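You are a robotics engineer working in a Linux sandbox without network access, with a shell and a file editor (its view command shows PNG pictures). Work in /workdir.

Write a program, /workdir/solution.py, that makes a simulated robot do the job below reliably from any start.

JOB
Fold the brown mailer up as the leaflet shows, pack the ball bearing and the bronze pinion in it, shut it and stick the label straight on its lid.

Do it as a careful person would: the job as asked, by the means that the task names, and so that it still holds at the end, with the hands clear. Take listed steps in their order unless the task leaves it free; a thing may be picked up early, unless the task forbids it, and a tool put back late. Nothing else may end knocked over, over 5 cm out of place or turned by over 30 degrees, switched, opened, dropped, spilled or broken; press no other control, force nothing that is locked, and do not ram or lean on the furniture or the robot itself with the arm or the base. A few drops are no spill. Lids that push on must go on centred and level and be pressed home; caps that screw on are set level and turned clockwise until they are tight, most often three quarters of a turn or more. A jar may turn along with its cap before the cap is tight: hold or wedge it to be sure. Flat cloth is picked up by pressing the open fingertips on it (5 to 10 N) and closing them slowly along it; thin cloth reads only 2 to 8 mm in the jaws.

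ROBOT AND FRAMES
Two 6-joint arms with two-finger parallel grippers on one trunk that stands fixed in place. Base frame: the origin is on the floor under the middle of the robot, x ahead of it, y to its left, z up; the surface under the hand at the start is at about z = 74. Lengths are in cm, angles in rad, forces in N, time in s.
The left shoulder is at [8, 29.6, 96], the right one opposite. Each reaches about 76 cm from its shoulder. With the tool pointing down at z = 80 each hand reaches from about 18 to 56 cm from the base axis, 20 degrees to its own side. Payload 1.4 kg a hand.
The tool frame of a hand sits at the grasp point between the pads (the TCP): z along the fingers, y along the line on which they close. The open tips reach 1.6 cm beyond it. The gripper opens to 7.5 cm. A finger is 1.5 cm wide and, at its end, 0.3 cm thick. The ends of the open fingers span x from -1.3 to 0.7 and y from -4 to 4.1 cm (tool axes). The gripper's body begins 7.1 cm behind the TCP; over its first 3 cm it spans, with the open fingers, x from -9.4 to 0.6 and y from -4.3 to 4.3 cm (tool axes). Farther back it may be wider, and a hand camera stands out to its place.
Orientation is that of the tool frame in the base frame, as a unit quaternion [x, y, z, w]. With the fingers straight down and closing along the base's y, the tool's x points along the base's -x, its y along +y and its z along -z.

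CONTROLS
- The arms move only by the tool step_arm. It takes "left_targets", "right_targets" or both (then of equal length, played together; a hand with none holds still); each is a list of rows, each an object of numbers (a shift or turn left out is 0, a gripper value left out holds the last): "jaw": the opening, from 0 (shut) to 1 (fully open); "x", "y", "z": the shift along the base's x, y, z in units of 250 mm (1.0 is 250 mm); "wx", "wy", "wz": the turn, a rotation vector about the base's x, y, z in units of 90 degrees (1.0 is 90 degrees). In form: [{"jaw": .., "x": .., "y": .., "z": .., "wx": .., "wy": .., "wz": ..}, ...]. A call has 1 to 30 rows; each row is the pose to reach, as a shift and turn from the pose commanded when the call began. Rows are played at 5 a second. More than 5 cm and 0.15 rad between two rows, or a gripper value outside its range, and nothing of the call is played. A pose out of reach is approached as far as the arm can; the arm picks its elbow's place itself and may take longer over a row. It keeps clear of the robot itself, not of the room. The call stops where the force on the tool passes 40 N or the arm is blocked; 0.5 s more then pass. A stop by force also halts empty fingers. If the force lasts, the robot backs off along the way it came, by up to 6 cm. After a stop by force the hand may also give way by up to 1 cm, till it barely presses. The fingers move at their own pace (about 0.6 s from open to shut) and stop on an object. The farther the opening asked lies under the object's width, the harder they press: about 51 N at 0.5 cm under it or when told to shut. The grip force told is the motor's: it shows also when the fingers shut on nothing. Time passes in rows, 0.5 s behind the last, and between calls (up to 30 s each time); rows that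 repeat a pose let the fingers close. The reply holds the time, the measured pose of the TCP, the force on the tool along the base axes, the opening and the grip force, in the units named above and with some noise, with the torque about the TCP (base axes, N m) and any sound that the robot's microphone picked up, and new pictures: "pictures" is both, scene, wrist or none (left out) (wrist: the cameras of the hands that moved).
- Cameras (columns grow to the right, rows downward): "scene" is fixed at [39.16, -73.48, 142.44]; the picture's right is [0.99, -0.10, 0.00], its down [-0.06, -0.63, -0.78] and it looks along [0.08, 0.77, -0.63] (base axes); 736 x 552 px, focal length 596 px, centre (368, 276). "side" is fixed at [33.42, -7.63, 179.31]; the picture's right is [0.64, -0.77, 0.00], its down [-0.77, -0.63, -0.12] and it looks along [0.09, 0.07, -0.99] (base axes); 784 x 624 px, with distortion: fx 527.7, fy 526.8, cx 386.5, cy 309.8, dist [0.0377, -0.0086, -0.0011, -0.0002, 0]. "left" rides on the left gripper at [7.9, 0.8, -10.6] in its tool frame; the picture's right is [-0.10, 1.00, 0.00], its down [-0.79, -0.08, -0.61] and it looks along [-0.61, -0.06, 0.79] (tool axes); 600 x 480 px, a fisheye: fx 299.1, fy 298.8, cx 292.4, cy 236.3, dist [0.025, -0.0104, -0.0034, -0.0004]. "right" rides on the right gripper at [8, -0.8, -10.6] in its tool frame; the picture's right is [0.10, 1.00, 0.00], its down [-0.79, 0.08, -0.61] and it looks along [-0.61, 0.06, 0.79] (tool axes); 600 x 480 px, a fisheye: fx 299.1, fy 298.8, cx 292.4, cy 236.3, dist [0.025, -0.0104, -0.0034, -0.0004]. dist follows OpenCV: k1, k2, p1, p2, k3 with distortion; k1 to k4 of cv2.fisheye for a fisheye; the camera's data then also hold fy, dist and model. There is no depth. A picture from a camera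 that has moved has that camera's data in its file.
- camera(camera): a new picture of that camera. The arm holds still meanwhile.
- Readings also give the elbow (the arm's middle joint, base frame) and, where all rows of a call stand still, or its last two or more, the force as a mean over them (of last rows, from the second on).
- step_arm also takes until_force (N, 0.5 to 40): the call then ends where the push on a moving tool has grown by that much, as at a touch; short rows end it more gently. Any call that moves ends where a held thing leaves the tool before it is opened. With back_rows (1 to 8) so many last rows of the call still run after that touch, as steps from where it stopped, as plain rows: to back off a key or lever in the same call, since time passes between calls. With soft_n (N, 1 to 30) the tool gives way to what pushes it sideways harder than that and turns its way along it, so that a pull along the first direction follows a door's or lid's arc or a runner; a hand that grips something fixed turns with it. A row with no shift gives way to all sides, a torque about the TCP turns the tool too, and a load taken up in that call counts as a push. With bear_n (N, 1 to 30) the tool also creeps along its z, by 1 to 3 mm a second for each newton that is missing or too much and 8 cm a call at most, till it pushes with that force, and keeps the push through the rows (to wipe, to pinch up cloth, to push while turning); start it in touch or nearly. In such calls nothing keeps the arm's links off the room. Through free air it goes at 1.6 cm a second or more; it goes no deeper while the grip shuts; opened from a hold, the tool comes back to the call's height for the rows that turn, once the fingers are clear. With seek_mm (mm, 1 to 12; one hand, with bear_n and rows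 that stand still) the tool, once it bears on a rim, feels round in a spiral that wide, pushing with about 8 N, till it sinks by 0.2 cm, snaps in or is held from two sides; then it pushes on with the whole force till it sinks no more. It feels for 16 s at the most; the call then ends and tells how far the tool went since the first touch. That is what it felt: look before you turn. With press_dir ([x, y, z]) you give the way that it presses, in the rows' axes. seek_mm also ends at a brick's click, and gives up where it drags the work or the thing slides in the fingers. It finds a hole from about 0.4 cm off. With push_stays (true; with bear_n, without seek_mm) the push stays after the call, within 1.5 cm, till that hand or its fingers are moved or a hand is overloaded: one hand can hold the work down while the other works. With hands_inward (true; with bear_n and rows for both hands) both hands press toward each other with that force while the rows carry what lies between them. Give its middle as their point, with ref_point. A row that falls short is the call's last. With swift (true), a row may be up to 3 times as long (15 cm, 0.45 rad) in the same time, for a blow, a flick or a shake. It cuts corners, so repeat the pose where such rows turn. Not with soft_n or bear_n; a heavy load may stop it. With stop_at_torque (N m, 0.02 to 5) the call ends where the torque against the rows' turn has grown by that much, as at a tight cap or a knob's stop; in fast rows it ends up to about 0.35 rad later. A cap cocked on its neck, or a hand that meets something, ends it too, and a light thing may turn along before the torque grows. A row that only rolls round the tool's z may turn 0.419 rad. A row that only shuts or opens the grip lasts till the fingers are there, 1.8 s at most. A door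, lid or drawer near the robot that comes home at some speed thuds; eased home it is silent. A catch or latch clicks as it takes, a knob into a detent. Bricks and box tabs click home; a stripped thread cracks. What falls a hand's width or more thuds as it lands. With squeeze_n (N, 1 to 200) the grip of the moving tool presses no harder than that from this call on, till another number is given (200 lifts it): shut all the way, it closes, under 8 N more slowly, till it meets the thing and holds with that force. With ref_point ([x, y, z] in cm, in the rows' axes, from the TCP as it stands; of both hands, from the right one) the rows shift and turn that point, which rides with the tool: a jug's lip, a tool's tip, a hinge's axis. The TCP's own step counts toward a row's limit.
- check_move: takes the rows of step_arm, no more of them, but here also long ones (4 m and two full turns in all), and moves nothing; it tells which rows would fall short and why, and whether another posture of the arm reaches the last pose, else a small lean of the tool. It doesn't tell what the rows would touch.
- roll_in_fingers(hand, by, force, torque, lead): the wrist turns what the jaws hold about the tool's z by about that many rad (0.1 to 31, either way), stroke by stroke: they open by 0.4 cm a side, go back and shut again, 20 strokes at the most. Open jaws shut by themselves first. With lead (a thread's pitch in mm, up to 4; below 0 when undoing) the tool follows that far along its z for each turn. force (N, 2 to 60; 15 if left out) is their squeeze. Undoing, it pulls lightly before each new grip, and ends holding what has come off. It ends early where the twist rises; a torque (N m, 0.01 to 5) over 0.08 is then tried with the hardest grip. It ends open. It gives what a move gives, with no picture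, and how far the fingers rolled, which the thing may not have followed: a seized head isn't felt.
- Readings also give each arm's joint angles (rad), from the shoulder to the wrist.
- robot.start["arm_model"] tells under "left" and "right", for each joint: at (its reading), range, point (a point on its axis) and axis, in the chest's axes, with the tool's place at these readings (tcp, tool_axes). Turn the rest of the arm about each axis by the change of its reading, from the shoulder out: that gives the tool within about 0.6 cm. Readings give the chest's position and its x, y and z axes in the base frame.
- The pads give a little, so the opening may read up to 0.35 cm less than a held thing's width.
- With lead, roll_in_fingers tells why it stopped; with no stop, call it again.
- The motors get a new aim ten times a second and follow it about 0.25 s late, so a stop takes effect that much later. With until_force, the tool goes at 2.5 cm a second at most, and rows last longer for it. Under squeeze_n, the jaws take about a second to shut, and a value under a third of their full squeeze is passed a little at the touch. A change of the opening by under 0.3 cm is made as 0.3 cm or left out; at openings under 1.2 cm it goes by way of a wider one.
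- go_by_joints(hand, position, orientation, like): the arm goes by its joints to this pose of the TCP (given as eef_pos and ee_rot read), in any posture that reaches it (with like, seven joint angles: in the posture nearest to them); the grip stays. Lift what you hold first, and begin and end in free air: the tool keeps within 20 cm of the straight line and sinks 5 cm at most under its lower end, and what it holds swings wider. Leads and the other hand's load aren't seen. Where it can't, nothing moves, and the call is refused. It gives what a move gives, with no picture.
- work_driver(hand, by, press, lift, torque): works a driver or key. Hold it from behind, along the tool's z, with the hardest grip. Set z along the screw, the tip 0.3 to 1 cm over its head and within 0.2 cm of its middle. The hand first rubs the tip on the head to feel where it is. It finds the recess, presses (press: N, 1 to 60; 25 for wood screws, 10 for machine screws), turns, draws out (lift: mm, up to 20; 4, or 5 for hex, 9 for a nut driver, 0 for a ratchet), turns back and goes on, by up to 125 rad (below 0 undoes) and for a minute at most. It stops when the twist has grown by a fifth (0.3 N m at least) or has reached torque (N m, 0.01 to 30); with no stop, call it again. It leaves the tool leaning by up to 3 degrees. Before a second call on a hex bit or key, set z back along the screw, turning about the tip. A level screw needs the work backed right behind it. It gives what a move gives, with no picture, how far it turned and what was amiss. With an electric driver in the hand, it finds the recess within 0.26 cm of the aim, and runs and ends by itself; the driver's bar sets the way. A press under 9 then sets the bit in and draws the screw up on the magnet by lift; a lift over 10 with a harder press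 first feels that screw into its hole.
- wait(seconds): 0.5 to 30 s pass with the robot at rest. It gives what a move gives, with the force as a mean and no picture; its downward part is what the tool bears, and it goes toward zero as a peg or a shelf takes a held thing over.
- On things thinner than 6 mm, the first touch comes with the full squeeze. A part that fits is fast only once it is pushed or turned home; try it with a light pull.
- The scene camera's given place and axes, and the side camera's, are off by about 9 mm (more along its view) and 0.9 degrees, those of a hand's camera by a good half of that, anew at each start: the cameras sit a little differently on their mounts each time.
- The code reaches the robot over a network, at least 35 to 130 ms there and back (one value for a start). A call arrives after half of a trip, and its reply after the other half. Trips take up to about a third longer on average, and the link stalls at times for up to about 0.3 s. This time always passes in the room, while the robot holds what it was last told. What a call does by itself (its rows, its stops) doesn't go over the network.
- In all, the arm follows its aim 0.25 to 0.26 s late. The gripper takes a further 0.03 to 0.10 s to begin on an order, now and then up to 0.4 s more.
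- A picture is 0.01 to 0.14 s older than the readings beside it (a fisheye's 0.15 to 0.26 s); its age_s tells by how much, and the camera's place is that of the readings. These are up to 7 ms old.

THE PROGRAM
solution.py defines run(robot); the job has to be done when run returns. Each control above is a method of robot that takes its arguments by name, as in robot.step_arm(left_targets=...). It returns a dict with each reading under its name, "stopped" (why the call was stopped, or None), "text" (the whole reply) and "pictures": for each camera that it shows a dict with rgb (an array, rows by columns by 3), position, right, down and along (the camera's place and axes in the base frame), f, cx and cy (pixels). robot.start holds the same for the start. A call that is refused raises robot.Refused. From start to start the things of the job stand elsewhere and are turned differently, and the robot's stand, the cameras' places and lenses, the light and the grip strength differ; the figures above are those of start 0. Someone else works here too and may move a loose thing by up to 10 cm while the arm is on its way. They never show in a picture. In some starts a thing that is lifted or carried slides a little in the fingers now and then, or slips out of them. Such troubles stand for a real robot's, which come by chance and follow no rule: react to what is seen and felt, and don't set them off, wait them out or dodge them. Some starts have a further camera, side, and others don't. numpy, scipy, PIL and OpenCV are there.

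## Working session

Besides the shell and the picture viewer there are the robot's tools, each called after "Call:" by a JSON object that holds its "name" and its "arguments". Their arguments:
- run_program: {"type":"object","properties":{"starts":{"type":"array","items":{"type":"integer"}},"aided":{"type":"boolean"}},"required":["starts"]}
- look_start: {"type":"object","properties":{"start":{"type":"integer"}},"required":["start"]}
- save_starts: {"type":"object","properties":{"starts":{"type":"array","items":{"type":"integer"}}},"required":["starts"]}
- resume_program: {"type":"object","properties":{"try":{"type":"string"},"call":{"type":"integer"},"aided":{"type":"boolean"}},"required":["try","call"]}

Start 0 reads:
t: 0.0
left_eef_pos: [31.86, 23.25, 99.16]
left_ee_rot: [0.001, 1.0, -0.001, 0.002]
left_force: [-0.6, 0.3, 1.0]
left_ft_torque: [-0.02, -0.01, -0.03]
left_width: 7.5
left_grip_force: 0.0
left_joint angles: [0.218, 0.141, 0.0, 1.627, 1.37, 1.569, 0.218]
left_elbow: [11.61, 28.8, 122.11]
right_eef_pos: [32.48, -7.84, 95.68]
right_ee_rot: [-0.002, 1.0, -0.001, 0.004]
right_force: [-0.9, -0.6, 0.1]
right_ft_torque: [0.01, -0.01, 0.0]
right_width: 7.5
right_grip_force: 0.0
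right_joint angles: [0.625, 0.415, 0.0, 1.41, 1.311, 1.576, 0.621]
right_elbow: [16.31, -22.61, 120.09]
chest position: [0.0, 0.01, 95.99]
chest axes: [[1.0, -0.0004, 0.0], [0.0004, 1.0, 0.0], [0.0, 0.0, 1.0]]
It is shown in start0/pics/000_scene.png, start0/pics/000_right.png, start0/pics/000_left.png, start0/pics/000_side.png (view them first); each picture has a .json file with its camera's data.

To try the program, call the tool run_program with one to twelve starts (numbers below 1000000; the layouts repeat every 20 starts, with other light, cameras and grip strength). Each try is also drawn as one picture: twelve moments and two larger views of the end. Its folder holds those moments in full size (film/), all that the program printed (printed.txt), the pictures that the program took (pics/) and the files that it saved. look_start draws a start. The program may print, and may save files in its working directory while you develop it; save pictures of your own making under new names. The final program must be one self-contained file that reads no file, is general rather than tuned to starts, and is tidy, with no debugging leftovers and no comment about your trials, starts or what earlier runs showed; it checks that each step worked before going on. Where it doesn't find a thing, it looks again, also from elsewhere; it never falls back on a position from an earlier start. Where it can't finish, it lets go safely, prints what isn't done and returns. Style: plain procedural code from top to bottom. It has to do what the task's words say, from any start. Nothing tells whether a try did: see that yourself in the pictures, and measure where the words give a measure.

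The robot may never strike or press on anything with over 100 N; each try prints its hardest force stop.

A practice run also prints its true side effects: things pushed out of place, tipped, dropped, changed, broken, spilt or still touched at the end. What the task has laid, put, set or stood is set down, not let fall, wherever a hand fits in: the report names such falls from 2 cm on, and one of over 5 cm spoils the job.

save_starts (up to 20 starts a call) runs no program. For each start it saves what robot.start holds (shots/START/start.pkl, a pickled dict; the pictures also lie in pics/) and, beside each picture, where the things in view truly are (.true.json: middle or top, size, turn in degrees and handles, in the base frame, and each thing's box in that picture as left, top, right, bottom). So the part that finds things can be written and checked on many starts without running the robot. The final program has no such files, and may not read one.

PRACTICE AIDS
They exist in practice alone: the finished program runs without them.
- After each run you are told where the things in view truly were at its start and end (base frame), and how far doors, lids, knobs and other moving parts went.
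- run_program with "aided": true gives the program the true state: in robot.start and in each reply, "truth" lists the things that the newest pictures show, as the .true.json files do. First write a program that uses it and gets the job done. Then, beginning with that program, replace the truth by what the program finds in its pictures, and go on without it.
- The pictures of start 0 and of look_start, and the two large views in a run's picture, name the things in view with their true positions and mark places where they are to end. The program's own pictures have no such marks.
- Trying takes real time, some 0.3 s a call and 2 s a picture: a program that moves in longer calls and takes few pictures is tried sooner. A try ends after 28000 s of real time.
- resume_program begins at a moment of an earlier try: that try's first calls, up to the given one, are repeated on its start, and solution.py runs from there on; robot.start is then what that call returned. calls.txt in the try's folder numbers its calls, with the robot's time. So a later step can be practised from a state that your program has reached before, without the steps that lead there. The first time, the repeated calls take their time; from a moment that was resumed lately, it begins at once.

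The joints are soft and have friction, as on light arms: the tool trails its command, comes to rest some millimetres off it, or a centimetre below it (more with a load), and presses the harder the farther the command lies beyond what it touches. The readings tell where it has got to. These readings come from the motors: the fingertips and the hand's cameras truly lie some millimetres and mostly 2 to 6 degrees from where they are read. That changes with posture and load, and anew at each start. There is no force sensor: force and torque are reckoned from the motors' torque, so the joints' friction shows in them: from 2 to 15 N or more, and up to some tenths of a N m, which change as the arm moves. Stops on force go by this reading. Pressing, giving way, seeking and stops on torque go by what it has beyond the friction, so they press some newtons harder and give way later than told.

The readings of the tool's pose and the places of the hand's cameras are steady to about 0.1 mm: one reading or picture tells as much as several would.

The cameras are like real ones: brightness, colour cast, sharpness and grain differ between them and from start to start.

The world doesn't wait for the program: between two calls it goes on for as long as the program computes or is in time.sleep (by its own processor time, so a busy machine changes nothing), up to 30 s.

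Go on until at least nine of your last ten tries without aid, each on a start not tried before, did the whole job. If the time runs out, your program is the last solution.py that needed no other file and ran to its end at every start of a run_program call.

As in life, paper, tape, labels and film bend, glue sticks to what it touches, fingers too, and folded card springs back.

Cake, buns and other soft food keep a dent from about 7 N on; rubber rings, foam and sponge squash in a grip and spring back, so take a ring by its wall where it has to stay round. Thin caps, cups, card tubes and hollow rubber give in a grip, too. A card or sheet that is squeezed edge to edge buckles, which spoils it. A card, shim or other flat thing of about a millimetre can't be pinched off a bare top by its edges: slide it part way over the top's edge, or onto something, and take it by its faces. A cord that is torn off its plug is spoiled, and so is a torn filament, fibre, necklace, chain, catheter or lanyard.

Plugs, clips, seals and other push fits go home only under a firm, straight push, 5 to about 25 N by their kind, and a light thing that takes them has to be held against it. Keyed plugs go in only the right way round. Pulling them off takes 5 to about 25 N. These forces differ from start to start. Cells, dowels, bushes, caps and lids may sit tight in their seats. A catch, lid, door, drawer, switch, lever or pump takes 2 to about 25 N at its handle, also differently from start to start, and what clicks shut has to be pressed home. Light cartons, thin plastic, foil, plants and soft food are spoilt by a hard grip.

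```bash
cd /workdir; ls -laR . | head -50; cat start0/pics/*.json | head -200; nproc; free -g; python3 -V; pip list 2>/dev/null | head -80
```

```text
.:
total 16
drwxr-xr-x  4 agent agent 4096 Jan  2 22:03 .
drwxr-xr-x 22 root  root  4096 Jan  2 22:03 ..
drwxr-xr-x  2 agent agent 4096 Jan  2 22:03 pics
drwxr-xr-x  3 agent agent 4096 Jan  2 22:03 start0

./pics:
total 8
drwxr-xr-x 2 agent agent 4096 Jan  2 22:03 .
drwxr-xr-x 4 agent agent 4096 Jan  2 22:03 ..

./start0:
total 12
drwxr-xr-x 3 agent agent 4096 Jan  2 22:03 .
drwxr-xr-x 4 agent agent 4096 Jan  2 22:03 ..
drwxr-xr-x 2 agent agent 4096 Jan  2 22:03 pics

./start0/pics:
total 2068
drwxr-xr-x 2 agent agent   4096 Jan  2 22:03 .
drwxr-xr-x 3 agent agent   4096 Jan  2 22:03 ..
-rw-r--r-- 1 agent agent    275 Jan  1  1970 000_left.json
-rw-r--r-- 1 agent agent 402751 Jan  1  1970 000_left.png
-rw-r--r-- 1 agent agent    274 Jan  1  1970 000_right.json
-rw-r--r-- 1 agent agent 424204 Jan  1  1970 000_right.png
-rw-r--r-- 1 agent agent    196 Jan  1  1970 000_scene.json
-rw-r--r-- 1 agent agent 574377 Jan  1  1970 000_scene.png
-rw-r--r-- 1 agent agent    274 Jan  1  1970 000_side.json
-rw-r--r-- 1 agent agent 683685 Jan  1  1970 000_side.png
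{"position": [23.98, 24.07, 109.74], "right": [0.0992, 0.9951, -0.0029], "down": [0.7849, -0.0765, 0.6148], "along": [0.6117, -0.0633, -0.7886], "f": 299.1, "cx": 292.4, "cy": 236.3, "fy": 298.8, "dist": [0.025, -0.0104, -0.0034, -0.0004], "model": "fisheye", "age_s": 0.179}{"position": [24.63, -8.61, 106.31], "right": [-0.1002, 0.9949, -0.0027], "down": [0.7823, 0.0805, 0.6177], "along": [0.6149, 0.0598, -0.7864], "f": 299.1, "cx": 292.4, "cy": 236.3, "fy": 298.8, "dist": [0.025, -0.0104, -0.0034, -0.0004], "model": "fisheye", "age_s": 0.216}{"position": [39.16, -73.48, 142.44], "right": [0.9948, -0.1021, 0.0], "down": [-0.0642, -0.6259, -0.7773], "along": [0.0794, 0.7732, -0.6291], "f": 595.8, "cx": 368.0, "cy": 276.0, "age_s": 0.05}{"position": [33.42, -7.63, 179.31], "right": [0.6367, -0.7711, 0.0], "down": [-0.7658, -0.6323, -0.1168], "along": [0.09, 0.0743, -0.9932], "f": 527.7, "cx": 386.5, "cy": 309.8, "fy": 526.8, "dist": [0.0377, -0.0086, -0.0011, -0.0002, 0], "model": "radial", "age_s": 0.054}2
               total        used        free      shared  buff/cache   available
Mem:               3           0           3           0           0           3
Swap:              0           0           0
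Python 3.13.15
```

View /workdir/start0/pics/000_scene.png

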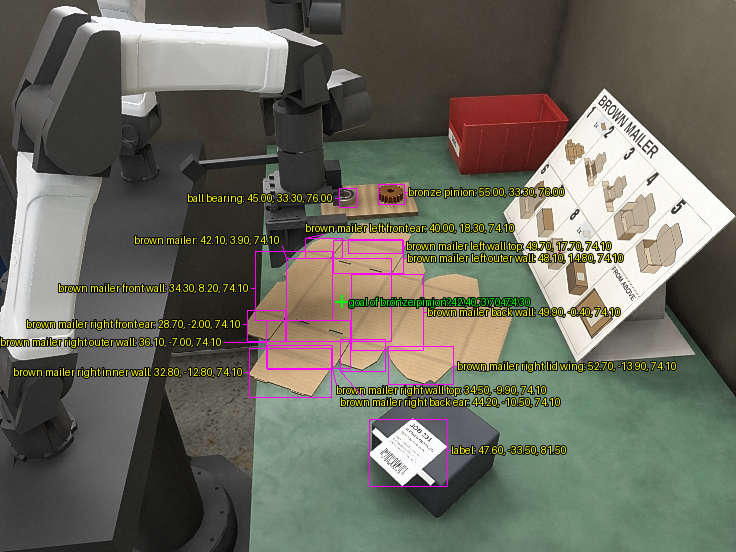

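View /workdir/start0/pics/000_side.png

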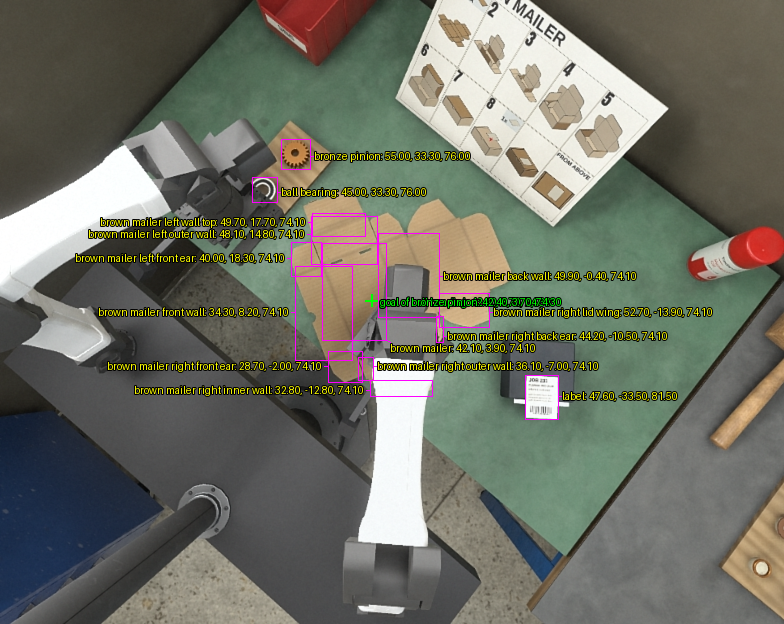

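View /workdir/start0/pics/000_left.png

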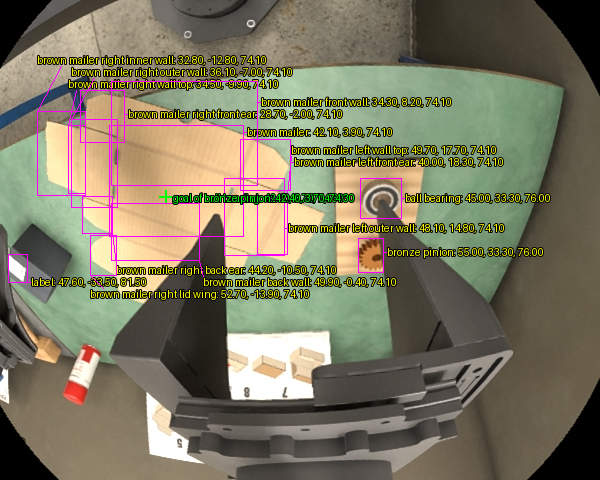

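View /workdir/start0/pics/000_right.png

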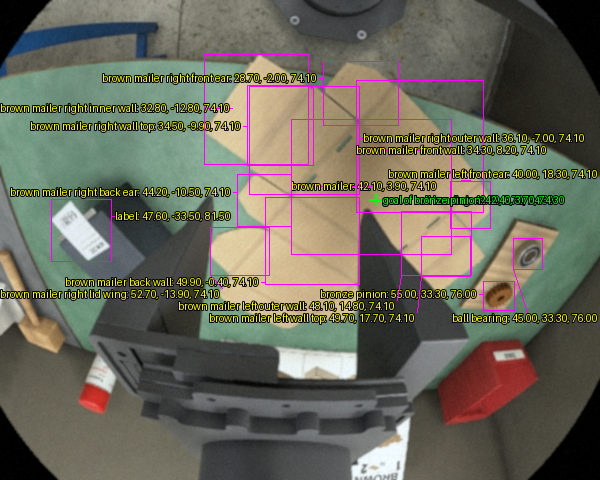

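Call:
{"name": "save_starts", "arguments": {"starts": [0,1,2,3,4,5,6,7,8,9,10,11,12,13,14,15,16,17,18,19]}}

```text
shots/0: start.pkl, pics/000_scene.true.json, pics/000_right.true.json, pics/000_left.true.json, pics/000_side.true.json
shots/1: start.pkl, pics/000_scene.true.json, pics/000_right.true.json, pics/000_left.true.json, pics/000_side.true.json
shots/2: start.pkl, pics/000_scene.true.json, pics/000_right.true.json, pics/000_left.true.json, pics/000_side.true.json
shots/3: start.pkl, pics/000_scene.true.json, pics/000_right.true.json, pics/000_left.true.json, pics/000_side.true.json
shots/4: start.pkl, pics/000_scene.true.json, pics/000_right.true.json, pics/000_left.true.json, pics/000_side.true.json
shots/5: start.pkl, pics/000_scene.true.json, pics/000_right.true.json, pics/000_left.true.json, pics/000_side.true.json
shots/6: start.pkl, pics/000_scene.true.json, pics/000_right.true.json, pics/000_left.true.json, pics/000_side.true.json
shots/7: start.pkl, pics/000_scene.true.json, pics/000_right.true.json, pics/000_left.true.json, pics/000_side.true.json
shots/8: start.pkl, pics/000_scene.true.json, pics/000_right.true.json, pics/000_left.true.json, pics/000_side.true.json
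shots/9: start.pkl, pics/000_scene.true.json, pics/000_right.true.json, pics/000_left.true.json, pics/000_side.true.json
shots/10: start.pkl, pics/000_scene.true.json, pics/000_right.true.json, pics/000_left.true.json, pics/000_side.true.json
shots/11: start.pkl, pics/000_scene.true.json, pics/000_right.true.json, pics/000_left.true.json, pics/000_side.true.json
shots/12: start.pkl, pics/000_scene.true.json, pics/000_right.true.json, pics/000_left.true.json, pics/000_side.true.json
shots/13: start.pkl, pics/000_scene.true.json, pics/000_right.true.json, pics/000_left.true.json, pics/000_side.true.json
shots/14: start.pkl, pics/000_scene.true.json, pics/000_right.true.json, pics/000_left.true.json, pics/000_side.true.json
shots/15: start.pkl, pics/000_scene.true.json, pics/000_right.true.json, pics/000_left.true.json, pics/000_side.true.json
shots/16: start.pkl, pics/000_scene.true.json, pics/000_right.true.json, pics/000_left.true.json, pics/000_side.true.json
shots/17: start.pkl, pics/000_scene.true.json, pics/000_right.true.json, pics/000_left.true.json, pics/000_side.true.json
shots/18: start.pkl, pics/000_scene.true.json, pics/000_right.true.json, pics/000_left.true.json, pics/000_side.true.json
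shots/19: start.pkl, pics/000_scene.true.json, pics/000_right.true.json, pics/000_left.true.json, pics/000_side.true.json
```

```bash
cd /workdir; ls shots/0 shots/0/pics; cat shots/0/pics/000_scene.true.json; echo; python3 -c "
import pickle
s=pickle.load(open('shots/0/start.pkl','rb'))
for k,v in s.items():
    if k=='pictures':
        for c,p in v.items(): print(c,{a:(b.shape if hasattr(b,'shape') and a=='rgb' else b) for a,b in p.items()})
    else: print(k,':',v)
"; python3 -m pip list 2>/dev/null; python3 -c "import cv2,scipy,numpy;print(cv2.__version__,scipy.__version__,numpy.__version__)"; python3 -c "import mujoco"; python3 -c "import matplotlib"
```

```text
shots/0:
pics
start.pkl

shots/0/pics:
000_left.json
000_left.png
000_left.true.json
000_right.json
000_right.png
000_right.true.json
000_scene.json
000_scene.png
000_scene.true.json
000_side.json
000_side.png
000_side.true.json
{"time_s": 0.0, "things": [{"name": "brown mailer", "centre": [42.1, 3.9, 74.1], "size": [18.6, 11.8, 0.3], "yaw": -119.0, "tilt": 0, "foot_top_z": [74.0, 74.3], "box": [286, 258, 391, 341]}, {"name": "ball bearing", "centre": [45.0, 33.3, 76.0], "size": [5.2, 5.2, 1.6], "yaw": -90.0, "tilt": 0, "foot_top_z": [75.2, 76.8], "box": [339, 188, 356, 207]}, {"name": "brown mailer inside", "top": [42.4, 3.7, 74.3], "size": [14.2, 9.1], "yaw": -119.0}, {"name": "bronze pinion", "centre": [55.0, 33.3, 76.0], "size": [5.5, 5.5, 1.7], "yaw": -90.0, "tilt": 0, "foot_top_z": [75.2, 76.9], "box": [378, 184, 404, 204]}, {"name": "label", "centre": [47.6, -33.5, 81.5], "size": [5.7, 7.6, 0.0], "yaw": -54.0, "tilt": 0, "foot_top_z": [81.5, 81.6], "box": [369, 419, 447, 486]}, {"name": "brown mailer right wall top", "centre": [34.5, -9.9, 74.1], "moves": "turns", "axis": [-0.88, 0.48, 0.0], "pivot":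 [34.6, -9.6, 74.1], "now": 0.0, "shut_open": [90.0, 0.0], "box": [267, 345, 332, 369]}, {"name": "brown mailer right outer wall", "centre": [36.1, -7.0, 74.1], "moves": "turns", "axis": [-0.88, 0.48, 0.0], "pivot": [37.6, -4.3, 74.1], "now": -0.0, "shut_open": [90.0, 0.0], "box": [266, 320, 350, 368]}, {"name": "brown mailer right inner wall", "centre": [32.8, -12.8, 74.1], "handles": [[31.8, -14.8, 74.1]], "moves": "turns", "axis": [-0.88, 0.48, 0.0], "pivot": [34.3, -10.2, 74.1], "now": 0.0, "shut_open": [90.0, 0.0], "box": [249, 348, 331, 397]}, {"name": "brown mailer right front ear", "centre": [28.7, -2.0, 74.1], "handles": [[28.1, -4.0, 74.1]], "moves": "turns", "axis": [-0.88, 0.48, 0.0], "pivot": [29.8, 0.4, 74.1], "now": -0.0, "shut_open": [90.0, 0.0], "box": [247, 310, 285, 341]}, {"name": "brown mailer right back ear", "centre": [44.2, -10.5, 74.1], "handles": [[42.8, -12.2, 74.1]], "moves": "turns", "axis": [-0.88, 0.48, 0.0], "pivot": [45.6, -8.3, 74.1], "now": 0.0, "shut_open": [90.0, 0.0], "box": [340, 339, 385, 371]}, {"name": "brown mailer left front ear", "centre": [40.0, 18.3, 74.1], "handles": [[41.3, 20.0, 74.1]], "moves": "turns", "axis": [0.88, -0.48, 0.0], "pivot": [38.5, 16.1, 74.1], "now": -0.0, "shut_open": [90.0, 0.0], "box": [305, 238, 342, 258]}, {"name": "brown mailer front wall", "centre": [34.3, 8.2, 74.1], "moves": "turns", "axis": [0.48, 0.88, 0.0], "pivot": [36.9, 6.7, 74.1], "now": 0.0, "shut_open": [90.0, 0.0], "box": [255, 251, 332, 320]}, {"name": "brown mailer back wall", "centre": [49.9, -0.4, 74.1], "moves": "turns", "axis": [-0.48, -0.88, 0.0], "pivot": [47.2, 1.1, 74.1], "now": -0.0, "shut_open": [90.0, 0.0], "box": [351, 274, 423, 350]}, {"name": "brown mailer right lid wing", "centre": [52.7, -13.9, 74.1], "handles": [[52.7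, -16.3, 74.1]], "moves": "turns", "axis": [-0.88, 0.48, 0.0], "pivot": [53.5, -11.8, 74.1], "now": 0.0, "shut_open": [90.0, 0.0], "box": [388, 346, 453, 384]}, {"name": "brown mailer left outer wall", "centre": [48.1, 14.8, 74.1], "moves": "turns", "axis": [0.88, -0.48, 0.0], "pivot": [46.6, 12.1, 74.1], "now": -0.0, "shut_open": [90.0, 0.0], "box": [333, 240, 403, 273]}, {"name": "brown mailer left wall top", "centre": [49.7, 17.7, 74.1], "moves": "turns", "axis": [0.88, -0.48, 0.0], "pivot": [49.5, 17.4, 74.1], "now": 0.0, "shut_open": [90.0, 0.0], "box": [348, 239, 402, 253]}]}
stopped : None
text : t: 0.0
left_eef_pos: [31.86, 23.25, 99.16]
left_ee_rot: [0.001, 1.0, -0.001, 0.002]
left_force: [-0.6, 0.3, 1.0]
left_ft_torque: [-0.02, -0.01, -0.03]
left_width: 7.5
left_grip_force: 0.0
left_joint angles: [0.218, 0.141, 0.0, 1.627, 1.37, 1.569, 0.218]
left_elbow: [11.61, 28.8, 122.11]
right_eef_pos: [32.48, -7.84, 95.68]
right_ee_rot: [-0.002, 1.0, -0.001, 0.004]
right_force: [-0.9, -0.6, 0.1]
right_ft_torque: [0.01, -0.01, 0.0]
right_width: 7.5
right_grip_force: 0.0
right_joint angles: [0.625, 0.415, 0.0, 1.41, 1.311, 1.576, 0.621]
right_elbow: [16.31, -22.61, 120.09]
chest position: [0.0, 0.01, 95.99]
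chest axes: [[1.0, -0.0004, 0.0], [0.0004, 1.0, 0.0], [0.0, 0.0, 1.0]]
t : 0.0
left_eef_pos : [31.86, 23.25, 99.16]
left_ee_rot : [0.001, 1.0, -0.001, 0.002]
left_force : [-0.6, 0.3, 1.0]
left_ft_torque : [-0.02, -0.01, -0.03]
left_width : 7.5
left_grip_force : 0.0
left_joint angles : [0.218, 0.141, 0.0, 1.627, 1.37, 1.569, 0.218]
left_elbow : [11.61, 28.8, 122.11]
right_eef_pos : [32.48, -7.84, 95.68]
right_ee_rot : [-0.002, 1.0, -0.001, 0.004]
right_force : [-0.9, -0.6, 0.1]
right_ft_torque : [0.01, -0.01, 0.0]
right_width : 7.5
right_grip_force : 0.0
right_joint angles : [0.625, 0.415, 0.0, 1.41, 1.311, 1.576, 0.621]
right_elbow : [16.31, -22.61, 120.09]
chest position : [0.0, 0.01, 95.99]
chest axes : [[1.0, -0.0004, 0.0], [0.0004, 1.0, 0.0], [0.0, 0.0, 1.0]]
scene {'position': array([ 39.16, -73.48, 142.44]), 'right': array([ 0.9948, -0.1021,  0.    ]), 'down': array([-0.0642, -0.6259, -0.7773]), 'along': array([ 0.0794,  0.7732, -0.6291]), 'f': 595.8, 'cx': 368.0, 'cy': 276.0, 'age_s': 0.05, 'rgb': (552, 736, 3)}
right {'position': array([ 24.63,  -8.61, 106.31]), 'right': array([-0.1002,  0.9949, -0.0027]), 'down': array([0.7823, 0.0805, 0.6177]), 'along': array([ 0.6149,  0.0598, -0.7864]), 'f': 299.1, 'cx': 292.4, 'cy': 236.3, 'fy': 298.8, 'dist': array([ 0.025 , -0.0104, -0.0034, -0.0004]), 'model': 'fisheye', 'age_s': 0.216, 'rgb': (480, 600, 3)}
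left {'position': array([ 23.98,  24.07, 109.74]), 'right': array([ 0.0992,  0.9951, -0.0029]), 'down': array([ 0.7849, -0.0765,  0.6148]), 'along': array([ 0.6117, -0.0633, -0.7886]), 'f': 299.1, 'cx': 292.4, 'cy': 236.3, 'fy': 298.8, 'dist': array([ 0.025 , -0.0104, -0.0034, -0.0004]), 'model': 'fisheye', 'age_s': 0.179, 'rgb': (480, 600, 3)}
side {'position': array([ 33.42,  -7.63, 179.31]), 'right': array([ 0.6367, -0.7711,  0.    ]), 'down': array([-0.7658, -0.6323, -0.1168]), 'along': array([ 0.09  ,  0.0743, -0.9932]), 'f': 527.7, 'cx': 386.5, 'cy': 309.8, 'fy': 526.8, 'dist': array([ 0.0377, -0.0086, -0.0011, -0.0002,  0.    ]), 'model': 'radial', 'age_s': 0.054, 'rgb': (624, 784, 3)}
arm_model : {'left': {'at': [0.21852, 0.14137, 0.0, 1.62734, 1.36921, 1.56888, 0.21764], 'range': [[-2.58309, 3.01942], [-1.53589, 2.05949], [0.0, 0.0], [0.03491, 3.05433], [-1.53589, 1.53589], [0.03491, 3.10669], [-2.05949, 2.05949]], 'point': [[6.0, 30.0, -4.09], [7.95, 29.56, 0.0], [7.95, 29.56, 0.0], [11.58, 28.76, 26.14], [36.19, 23.29, 27.2], [40.07, 22.44, 19.81], [36.22, 23.28, 16.27]], 'axis': [[0.0, 0.0, -1.0], [0.2168, 0.9762, 0.0], [0.0, 0.0, 0.0], [0.2168, 0.9762, 0.0], [0.2168, 0.9762, 0.0], [0.9762, -0.2168, 0.0036], [-0.0031, 0.0026, 1.0]], 'slides': [False, False, False, False, False, False, False], 'tcp': [31.86, 23.25, 3.16], 'tool_axes': [[-1.0, 0.0009, -0.0031], [0.0009, 1.0, -0.0026], [0.0031, -0.0026, -1.0]]}, 'right': {'at': [0.62465, 0.41626, 0.0, 1.41005, 1.31004, 1.57603, 0.62134], 'range': [[-2.58309, 3.01942], [-1.53589, 2.05949], [0.0, 0.0], [0.03491, 3.05433], [-1.53589, 1.53589], [0.03491, 3.10669], [-2.05949, 2.05949]], 'point': [[6.0, -30.0, -4.09], [7.62, -28.83, 0.0], [7.62, -28.83, 0.0], [16.28, -22.59, 24.15], [36.74, -7.83, 23.76], [39.97, -5.5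, 16.38], [36.79, -7.82, 12.83]], 'axis': [[0.0, 0.0, 1.0], [-0.5849, 0.8111, 0.0], [0.0, 0.0, 0.0], [-0.5849, 0.8111, 0.0], [-0.5849, 0.8111, 0.0], [-0.8111, -0.5849, -0.0052], [0.0073, -0.0012, -1.0]], 'slides': [False, False, False, False, False, False, False], 'tcp': [32.49, -7.85, -0.3], 'tool_axes': [[-1.0, -0.0034, -0.0073], [-0.0033, 1.0, -0.0013], [0.0073, -0.0012, -1.0]]}}
4.12.0 1.16.1 2.3.5Traceback (most recent call last):
  File "<string>", line 1, in <module>
    import matplotlib
ModuleNotFoundError: No module named 'matplotlib'
```

View /workdir/shots/0/pics/000_scene.png

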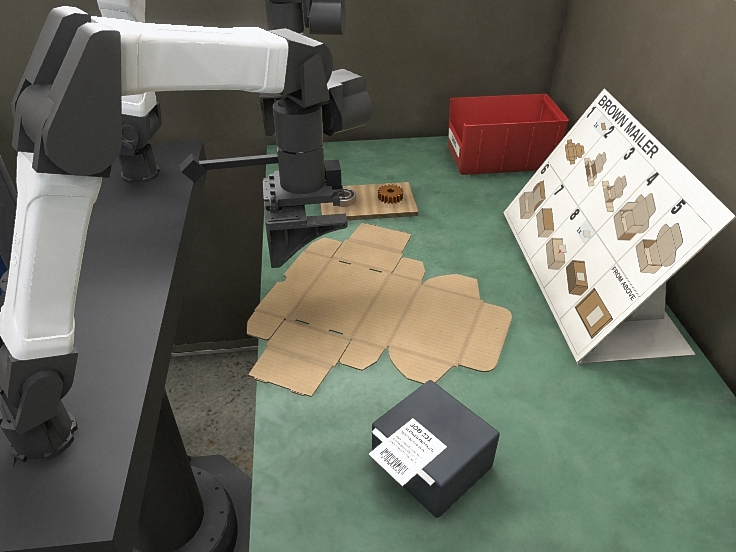

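```bash
cd /workdir; python3 -c "import mujoco; print(mujoco.__version__)"; mkdir -p my; python3 -c "
import cv2,numpy as np
for g in range(0,20,4):
    ims=[cv2.imread(f'shots/{i}/pics/000_scene.png') for i in range(g,g+4)]
    print([im.shape for im in ims])
    ims=[cv2.resize(im,(736,552)) for im in ims]
    for k,im in enumerate(ims): cv2.putText(im,str(g+k),(10,30),0,1,(0,255,255),2)
    cv2.imwrite(f'my/sc_{g}.png',np.vstack([np.hstack(ims[:2]),np.hstack(ims[2:])]))
"
python3 -c "
import json,glob,pickle
for i in range(20):
    th={}
    for f in glob.glob(f'shots/{i}/pics/*.true.json'):
        for t in json.load(open(f))['things']: th[t['name']]=t
    s=pickle.load(open(f'shots/{i}/start.pkl','rb'))
    print(i, list(s['pictures']), s['chest position'], s['left_eef_pos'], s['right_eef_pos'], s['pictures']['scene']['position'])
    for n,t in th.items():
        if 'moves' not in t: print('    ',n,t.get('centre',t.get('top')),t['size'],t['yaw'])
"
```

```text
3.10.0
[(552, 736, 3), (552, 736, 3), (552, 736, 3), (552, 736, 3)]
[(552, 736, 3), (552, 736, 3), (552, 736, 3), (552, 736, 3)]
[(552, 736, 3), (552, 736, 3), (552, 736, 3), (552, 736, 3)]
[(552, 736, 3), (552, 736, 3), (552, 736, 3), (552, 736, 3)]
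[(552, 736, 3), (552, 736, 3), (552, 736, 3), (552, 736, 3)]
0 ['scene', 'right', 'left', 'side'] [0.0, 0.01, 95.99] [31.86, 23.25, 99.16] [32.48, -7.84, 95.68] [ 39.16 -73.48 142.44]
     brown mailer [42.1, 3.9, 74.1] [18.6, 11.8, 0.3] -119.0
     ball bearing [45.0, 33.3, 76.0] [5.2, 5.2, 1.6] -90.0
     brown mailer inside [42.4, 3.7, 74.3] [14.2, 9.1] -119.0
     bronze pinion [55.0, 33.3, 76.0] [5.5, 5.5, 1.7] -90.0
     label [47.6, -33.5, 81.5] [5.7, 7.6, 0.0] -54.0
1 ['scene', 'right', 'left', 'side'] [0.01, 0.01, 96.01] [23.87, 48.86, 95.6] [26.66, -6.05, 95.67] [ 16.22  18.13 216.54]
     brown mailer [42.1, 0.8, 74.1] [18.6, 11.8, 0.3] -86.0
     ball bearing [44.6, 33.2, 76.0] [5.2, 5.2, 1.6] -86.0
     brown mailer inside [42.5, 0.8, 74.3] [14.2, 9.1] -86.0
     bronze pinion [54.6, 33.9, 76.0] [5.5, 5.5, 1.7] -86.0
     label [44.2, -33.3, 81.5] [5.7, 7.6, 0.0] -90.0
     parts board [49.6, 33.6, 74.6] [12.0, 20.0, 1.2] -86.0
2 ['scene', 'right', 'left', 'side'] [-0.02, -0.01, 96.02] [24.23, 48.69, 98.31] [31.73, -9.78, 95.71] [ 41.52 -76.7  136.14]
     brown mailer [43.0, -0.7, 74.1] [18.6, 11.8, 0.3] -83.0
     ball bearing [45.4, 35.4, 76.0] [5.2, 5.2, 1.6] -93.0
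     brown mailer inside [43.4, -0.7, 74.3] [14.2, 9.1] -83.0
     bronze pinion [55.4, 35.0, 76.0] [5.5, 5.5, 1.7] -93.0
     label [47.3, -33.3, 81.5] [5.7, 7.6, 0.0] -70.0
     label feeder [51.5, -31.7, 77.7] [12.0, 11.8, 7.5] -70.0
3 ['scene', 'right', 'left', 'side'] [-0.0, 0.01, 96.02] [23.48, 49.78, 95.67] [31.73, -9.97, 95.68] [  79.76 -116.9   195.76]
     brown mailer [43.8, 1.8, 74.1] [18.6, 11.8, 0.3] -108.0
     ball bearing [46.0, 36.0, 76.0] [5.2, 5.2, 1.6] -94.0
     brown mailer inside [44.2, 1.7, 74.3] [14.2, 9.1] -108.0
     bronze pinion [56.0, 35.4, 76.0] [5.5, 5.5, 1.7] -94.0
     label [49.0, -29.0, 81.5] [5.7, 7.6, 0.0] -105.0
     label feeder [53.3, -30.2, 77.7] [12.0, 11.8, 7.5] -105.0
4 ['scene', 'right', 'left', 'side'] [0.01, -0.01, 96.01] [32.32, 22.71, 95.61] [32.21, -9.0, 95.75] [ 62.14 -95.96 166.68]
     brown mailer [43.9, 2.4, 74.1] [18.6, 11.8, 0.3] -102.0
     ball bearing [44.1, 35.2, 76.0] [5.2, 5.2, 1.6] -93.0
     brown mailer inside [44.3, 2.4, 74.3] [14.2, 9.1] -102.0
     bronze pinion [54.1, 34.7, 76.0] [5.5, 5.5, 1.7] -93.0
     label [47.6, -32.0, 81.5] [5.7, 7.6, 0.0] -91.0
     parts board [49.1, 34.9, 74.6] [12.0, 20.0, 1.2] -93.0
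5 ['scene', 'right', 'left', 'side'] [0.0, -0.0, 96.0] [23.96, 49.47, 95.46] [32.14, -8.55, 95.7] [ 62.14 -65.07 143.61]
     brown mailer [42.1, 0.1, 74.1] [18.6, 11.8, 0.3] -71.0
     ball bearing [45.0, 34.5, 76.0] [5.2, 5.2, 1.6] -90.0
     brown mailer inside [42.5, 0.2, 74.3] [14.2, 9.1] -71.0
     bronze pinion [55.0, 34.4, 76.0] [5.5, 5.5, 1.7] -90.0
     label [48.8, -28.5, 81.5] [5.7, 7.6, 0.0] -112.0
6 ['scene', 'right', 'left', 'side'] [0.0, 0.0, 96.01] [22.99, 49.9, 97.79] [32.43, -7.94, 95.72] [ 33.09 -68.67 138.84]
     brown mailer [45.4, 4.3, 74.1] [18.6, 11.8, 0.3] -113.0
     ball bearing [46.0, 34.4, 76.0] [5.2, 5.2, 1.6] -86.0
     brown mailer inside [45.8, 4.2, 74.3] [14.2, 9.1] -113.0
     bronze pinion [55.9, 35.1, 76.0] [5.5, 5.5, 1.7] -86.0
     label [48.5, -27.5, 81.5] [5.7, 7.6, 0.0] -68.0
     label feeder [52.7, -25.8, 77.7] [12.0, 11.8, 7.5] -68.0
7 ['scene', 'right', 'left', 'side'] [0.0, -0.0, 96.01] [32.33, 22.81, 97.77] [31.99, -9.86, 95.73] [ 87.02 -88.9  162.39]
     brown mailer [44.5, 2.5, 74.1] [18.6, 11.8, 0.3] -85.0
     ball bearing [45.0, 35.5, 76.0] [5.2, 5.2, 1.6] -90.0
     brown mailer inside [44.9, 2.6, 74.3] [14.2, 9.1] -85.0
     bronze pinion [55.0, 35.5, 76.0] [5.5, 5.5, 1.7] -90.0
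     label [50.0, -26.7, 81.5] [5.7, 7.6, 0.0] -120.0
     parts board [50.0, 35.5, 74.6] [12.0, 20.0, 1.2] -90.0
8 ['scene', 'right', 'left', 'side'] [0.0, 0.01, 96.0] [22.83, 50.05, 95.53] [32.45, -8.19, 95.7] [ 73.68 -62.3  143.24]
     brown mailer [45.0, 4.8, 74.1] [18.6, 11.8, 0.3] -107.0
     ball bearing [44.1, 35.1, 76.0] [5.2, 5.2, 1.6] -90.0
     brown mailer inside [45.4, 4.7, 74.3] [14.2, 9.1] -107.0
     bronze pinion [54.1, 35.1, 76.0] [5.5, 5.5, 1.7] -90.0
     label [47.1, -28.9, 81.5] [5.7, 7.6, 0.0] -99.0
     label feeder [51.6, -29.6, 77.7] [12.0, 11.8, 7.5] -99.0
9 ['scene', 'right', 'left', 'side'] [0.01, 0.01, 96.0] [23.26, 49.64, 95.59] [25.84, -8.31, 101.54] [ 13.68 -63.14 146.01]
     brown mailer [44.9, 4.4, 74.1] [18.6, 11.8, 0.3] -109.0
     ball bearing [45.2, 34.8, 76.0] [5.2, 5.2, 1.6] -74.0
     brown mailer inside [45.3, 4.3, 74.3] [14.2, 9.1] -109.0
     bronze pinion [54.8, 37.6, 76.0] [5.5, 5.5, 1.7] -74.0
     label [49.3, -34.4, 81.5] [5.7, 7.6, 0.0] -78.0
     parts board [50.0, 36.2, 74.6] [12.0, 20.0, 1.2] -74.0
10 ['scene', 'right', 'left', 'side'] [-0.0, -0.01, 96.0] [33.77, 20.66, 98.54] [26.83, -5.22, 95.64] [ 22.43 -60.26 151.48]
     brown mailer [45.2, 6.2, 74.1] [18.6, 11.8, 0.3] -105.0
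     ball bearing [45.4, 36.2, 76.0] [5.2, 5.2, 1.6] -98.0
     brown mailer inside [45.6, 6.1, 74.3] [14.2, 9.1] -105.0
     bronze pinion [55.3, 34.9, 76.0] [5.5, 5.5, 1.7] -98.0
     label [47.4, -30.3, 81.5] [5.7, 7.6, 0.0] -60.0
     parts board [50.3, 35.6, 74.6] [12.0, 20.0, 1.2] -98.0
11 ['scene', 'right', 'left', 'side'] [-0.0, -0.0, 96.02] [23.86, 48.85, 100.77] [32.26, -8.01, 95.69] [ 23.21 -69.4  137.11]
     brown mailer [45.1, 0.6, 74.1] [18.6, 11.8, 0.3] -75.0
     ball bearing [45.1, 33.4, 76.0] [5.2, 5.2, 1.6] -85.0
     brown mailer inside [45.5, 0.7, 74.3] [14.2, 9.1] -75.0
     bronze pinion [55.0, 34.2, 76.0] [5.5, 5.5, 1.7] -85.0
     label [46.7, -30.0, 81.5] [5.7, 7.6, 0.0] -78.0
     label feeder [51.1, -29.0, 77.7] [12.0, 11.8, 7.5] -78.0
12 ['scene', 'right', 'left', 'side'] [-0.0, 0.01, 95.99] [32.93, 22.09, 98.65] [26.92, -6.67, 101.42] [ 20.57 -62.73 145.02]
     brown mailer [44.1, 4.8, 74.1] [18.6, 11.8, 0.3] -115.0
     ball bearing [46.0, 33.1, 76.0] [5.2, 5.2, 1.6] -92.0
     brown mailer inside [44.5, 4.7, 74.3] [14.2, 9.1] -115.0
     bronze pinion [56.0, 32.7, 76.0] [5.5, 5.5, 1.7] -92.0
     label [46.0, -28.9, 81.5] [5.7, 7.6, 0.0] -110.0
     parts board [51.0, 32.9, 74.6] [12.0, 20.0, 1.2] -92.0
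13 ['scene', 'right', 'left', 'side'] [-0.0, 0.01, 96.0] [24.02, 49.09, 95.57] [32.04, -9.46, 95.66] [ 72.93 -57.1  155.03]
     brown mailer [42.6, 0.7, 74.1] [18.6, 11.8, 0.3] -76.0
     ball bearing [45.3, 34.1, 76.0] [5.2, 5.2, 1.6] -91.0
     brown mailer inside [43.0, 0.8, 74.3] [14.2, 9.1] -76.0
     bronze pinion [55.3, 34.0, 76.0] [5.5, 5.5, 1.7] -91.0
     label [43.4, -33.5, 81.5] [5.7, 7.6, 0.0] -83.0
     label feeder [47.8, -32.9, 77.7] [12.0, 11.8, 7.5] -83.0
14 ['scene', 'right', 'left', 'side'] [-0.01, -0.01, 96.0] [23.26, 49.21, 101.85] [26.91, -4.31, 95.67] [ 46.59 -56.01 162.27]
     brown mailer [43.2, 3.0, 74.1] [18.6, 11.8, 0.3] -76.0
     ball bearing [45.1, 35.2, 76.0] [5.2, 5.2, 1.6] -87.0
     brown mailer inside [43.6, 3.1, 74.3] [14.2, 9.1] -76.0
     bronze pinion [55.0, 35.7, 76.0] [5.5, 5.5, 1.7] -87.0
     label [50.5, -33.2, 81.5] [5.7, 7.6, 0.0] -68.0
15 ['scene', 'right', 'left', 'side'] [0.0, 0.02, 96.03] [24.31, 48.92, 95.58] [31.16, -12.12, 95.67] [ 11.04  51.83 164.43]
     brown mailer [43.9, -0.9, 74.1] [18.6, 11.8, 0.3] -73.0
     ball bearing [44.1, 34.2, 76.0] [5.2, 5.2, 1.6] -85.0
     brown mailer inside [44.3, -0.8, 74.3] [14.2, 9.1] -73.0
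     bronze pinion [54.1, 35.1, 76.0] [5.5, 5.5, 1.7] -85.0
     label [48.5, -31.9, 81.5] [5.7, 7.6, 0.0] -89.0
     label feeder [53.0, -31.8, 77.7] [12.0, 11.8, 7.5] -89.0
16 ['scene', 'right', 'left', 'side'] [0.01, -0.01, 96.0] [23.36, 49.4, 98.24] [26.86, -5.2, 95.67] [ 28.15 -65.37 145.22]
     brown mailer [42.6, 3.3, 74.1] [18.6, 11.8, 0.3] -94.0
     ball bearing [45.0, 33.8, 76.0] [5.2, 5.2, 1.6] -92.0
     brown mailer inside [43.0, 3.3, 74.3] [14.2, 9.1] -94.0
     bronze pinion [55.0, 33.5, 76.0] [5.5, 5.5, 1.7] -92.0
     label [47.9, -30.0, 81.5] [5.7, 7.6, 0.0] -58.0
     label feeder [51.8, -27.6, 77.7] [12.0, 11.8, 7.5] -58.0
17 ['scene', 'right', 'left', 'side'] [-0.01, 0.0, 96.01] [29.51, 15.82, 97.81] [32.15, -9.18, 95.73] [ 35.77  51.73 163.67]
     brown mailer [43.4, 2.4, 74.1] [18.6, 11.8, 0.3] -102.0
     ball bearing [45.8, 34.9, 76.0] [5.2, 5.2, 1.6] -87.0
     brown mailer inside [43.8, 2.3, 74.3] [14.2, 9.1] -102.0
     bronze pinion [55.8, 35.4, 76.0] [5.5, 5.5, 1.7] -87.0
     label [48.4, -31.7, 81.5] [5.7, 7.6, 0.0] -84.0
18 ['scene', 'right', 'left', 'side'] [0.01, 0.0, 96.01] [35.02, 18.48, 95.71] [26.24, -7.94, 98.73] [ 82.37  45.89 162.42]
     brown mailer [43.3, 1.1, 74.1] [18.6, 11.8, 0.3] -100.0
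     ball bearing [45.6, 35.0, 76.0] [5.2, 5.2, 1.6] -89.0
     brown mailer inside [43.7, 1.0, 74.3] [14.2, 9.1] -100.0
     bronze pinion [55.6, 35.1, 76.0] [5.5, 5.5, 1.7] -89.0
     label [45.2, -34.4, 81.5] [5.7, 7.6, 0.0] -72.0
     parts board [50.6, 35.0, 74.6] [12.0, 20.0, 1.2] -89.0
19 ['scene', 'right', 'left', 'side'] [-0.01, -0.01, 96.01] [23.11, 49.7, 99.28] [26.66, -6.12, 95.68] [ 23.56 -71.84 138.49]
     brown mailer [42.7, 4.2, 74.1] [18.6, 11.8, 0.3] -98.0
     ball bearing [44.7, 35.4, 76.0] [5.2, 5.2, 1.6] -88.0
     brown mailer inside [43.1, 4.1, 74.3] [14.2, 9.1] -98.0
     bronze pinion [54.7, 35.8, 76.0] [5.5, 5.5, 1.7] -88.0
     label [48.0, -33.5, 81.5] [5.7, 7.6, 0.0] -74.0
     parts board [49.7, 35.6, 74.6] [12.0, 20.0, 1.2] -88.0
```

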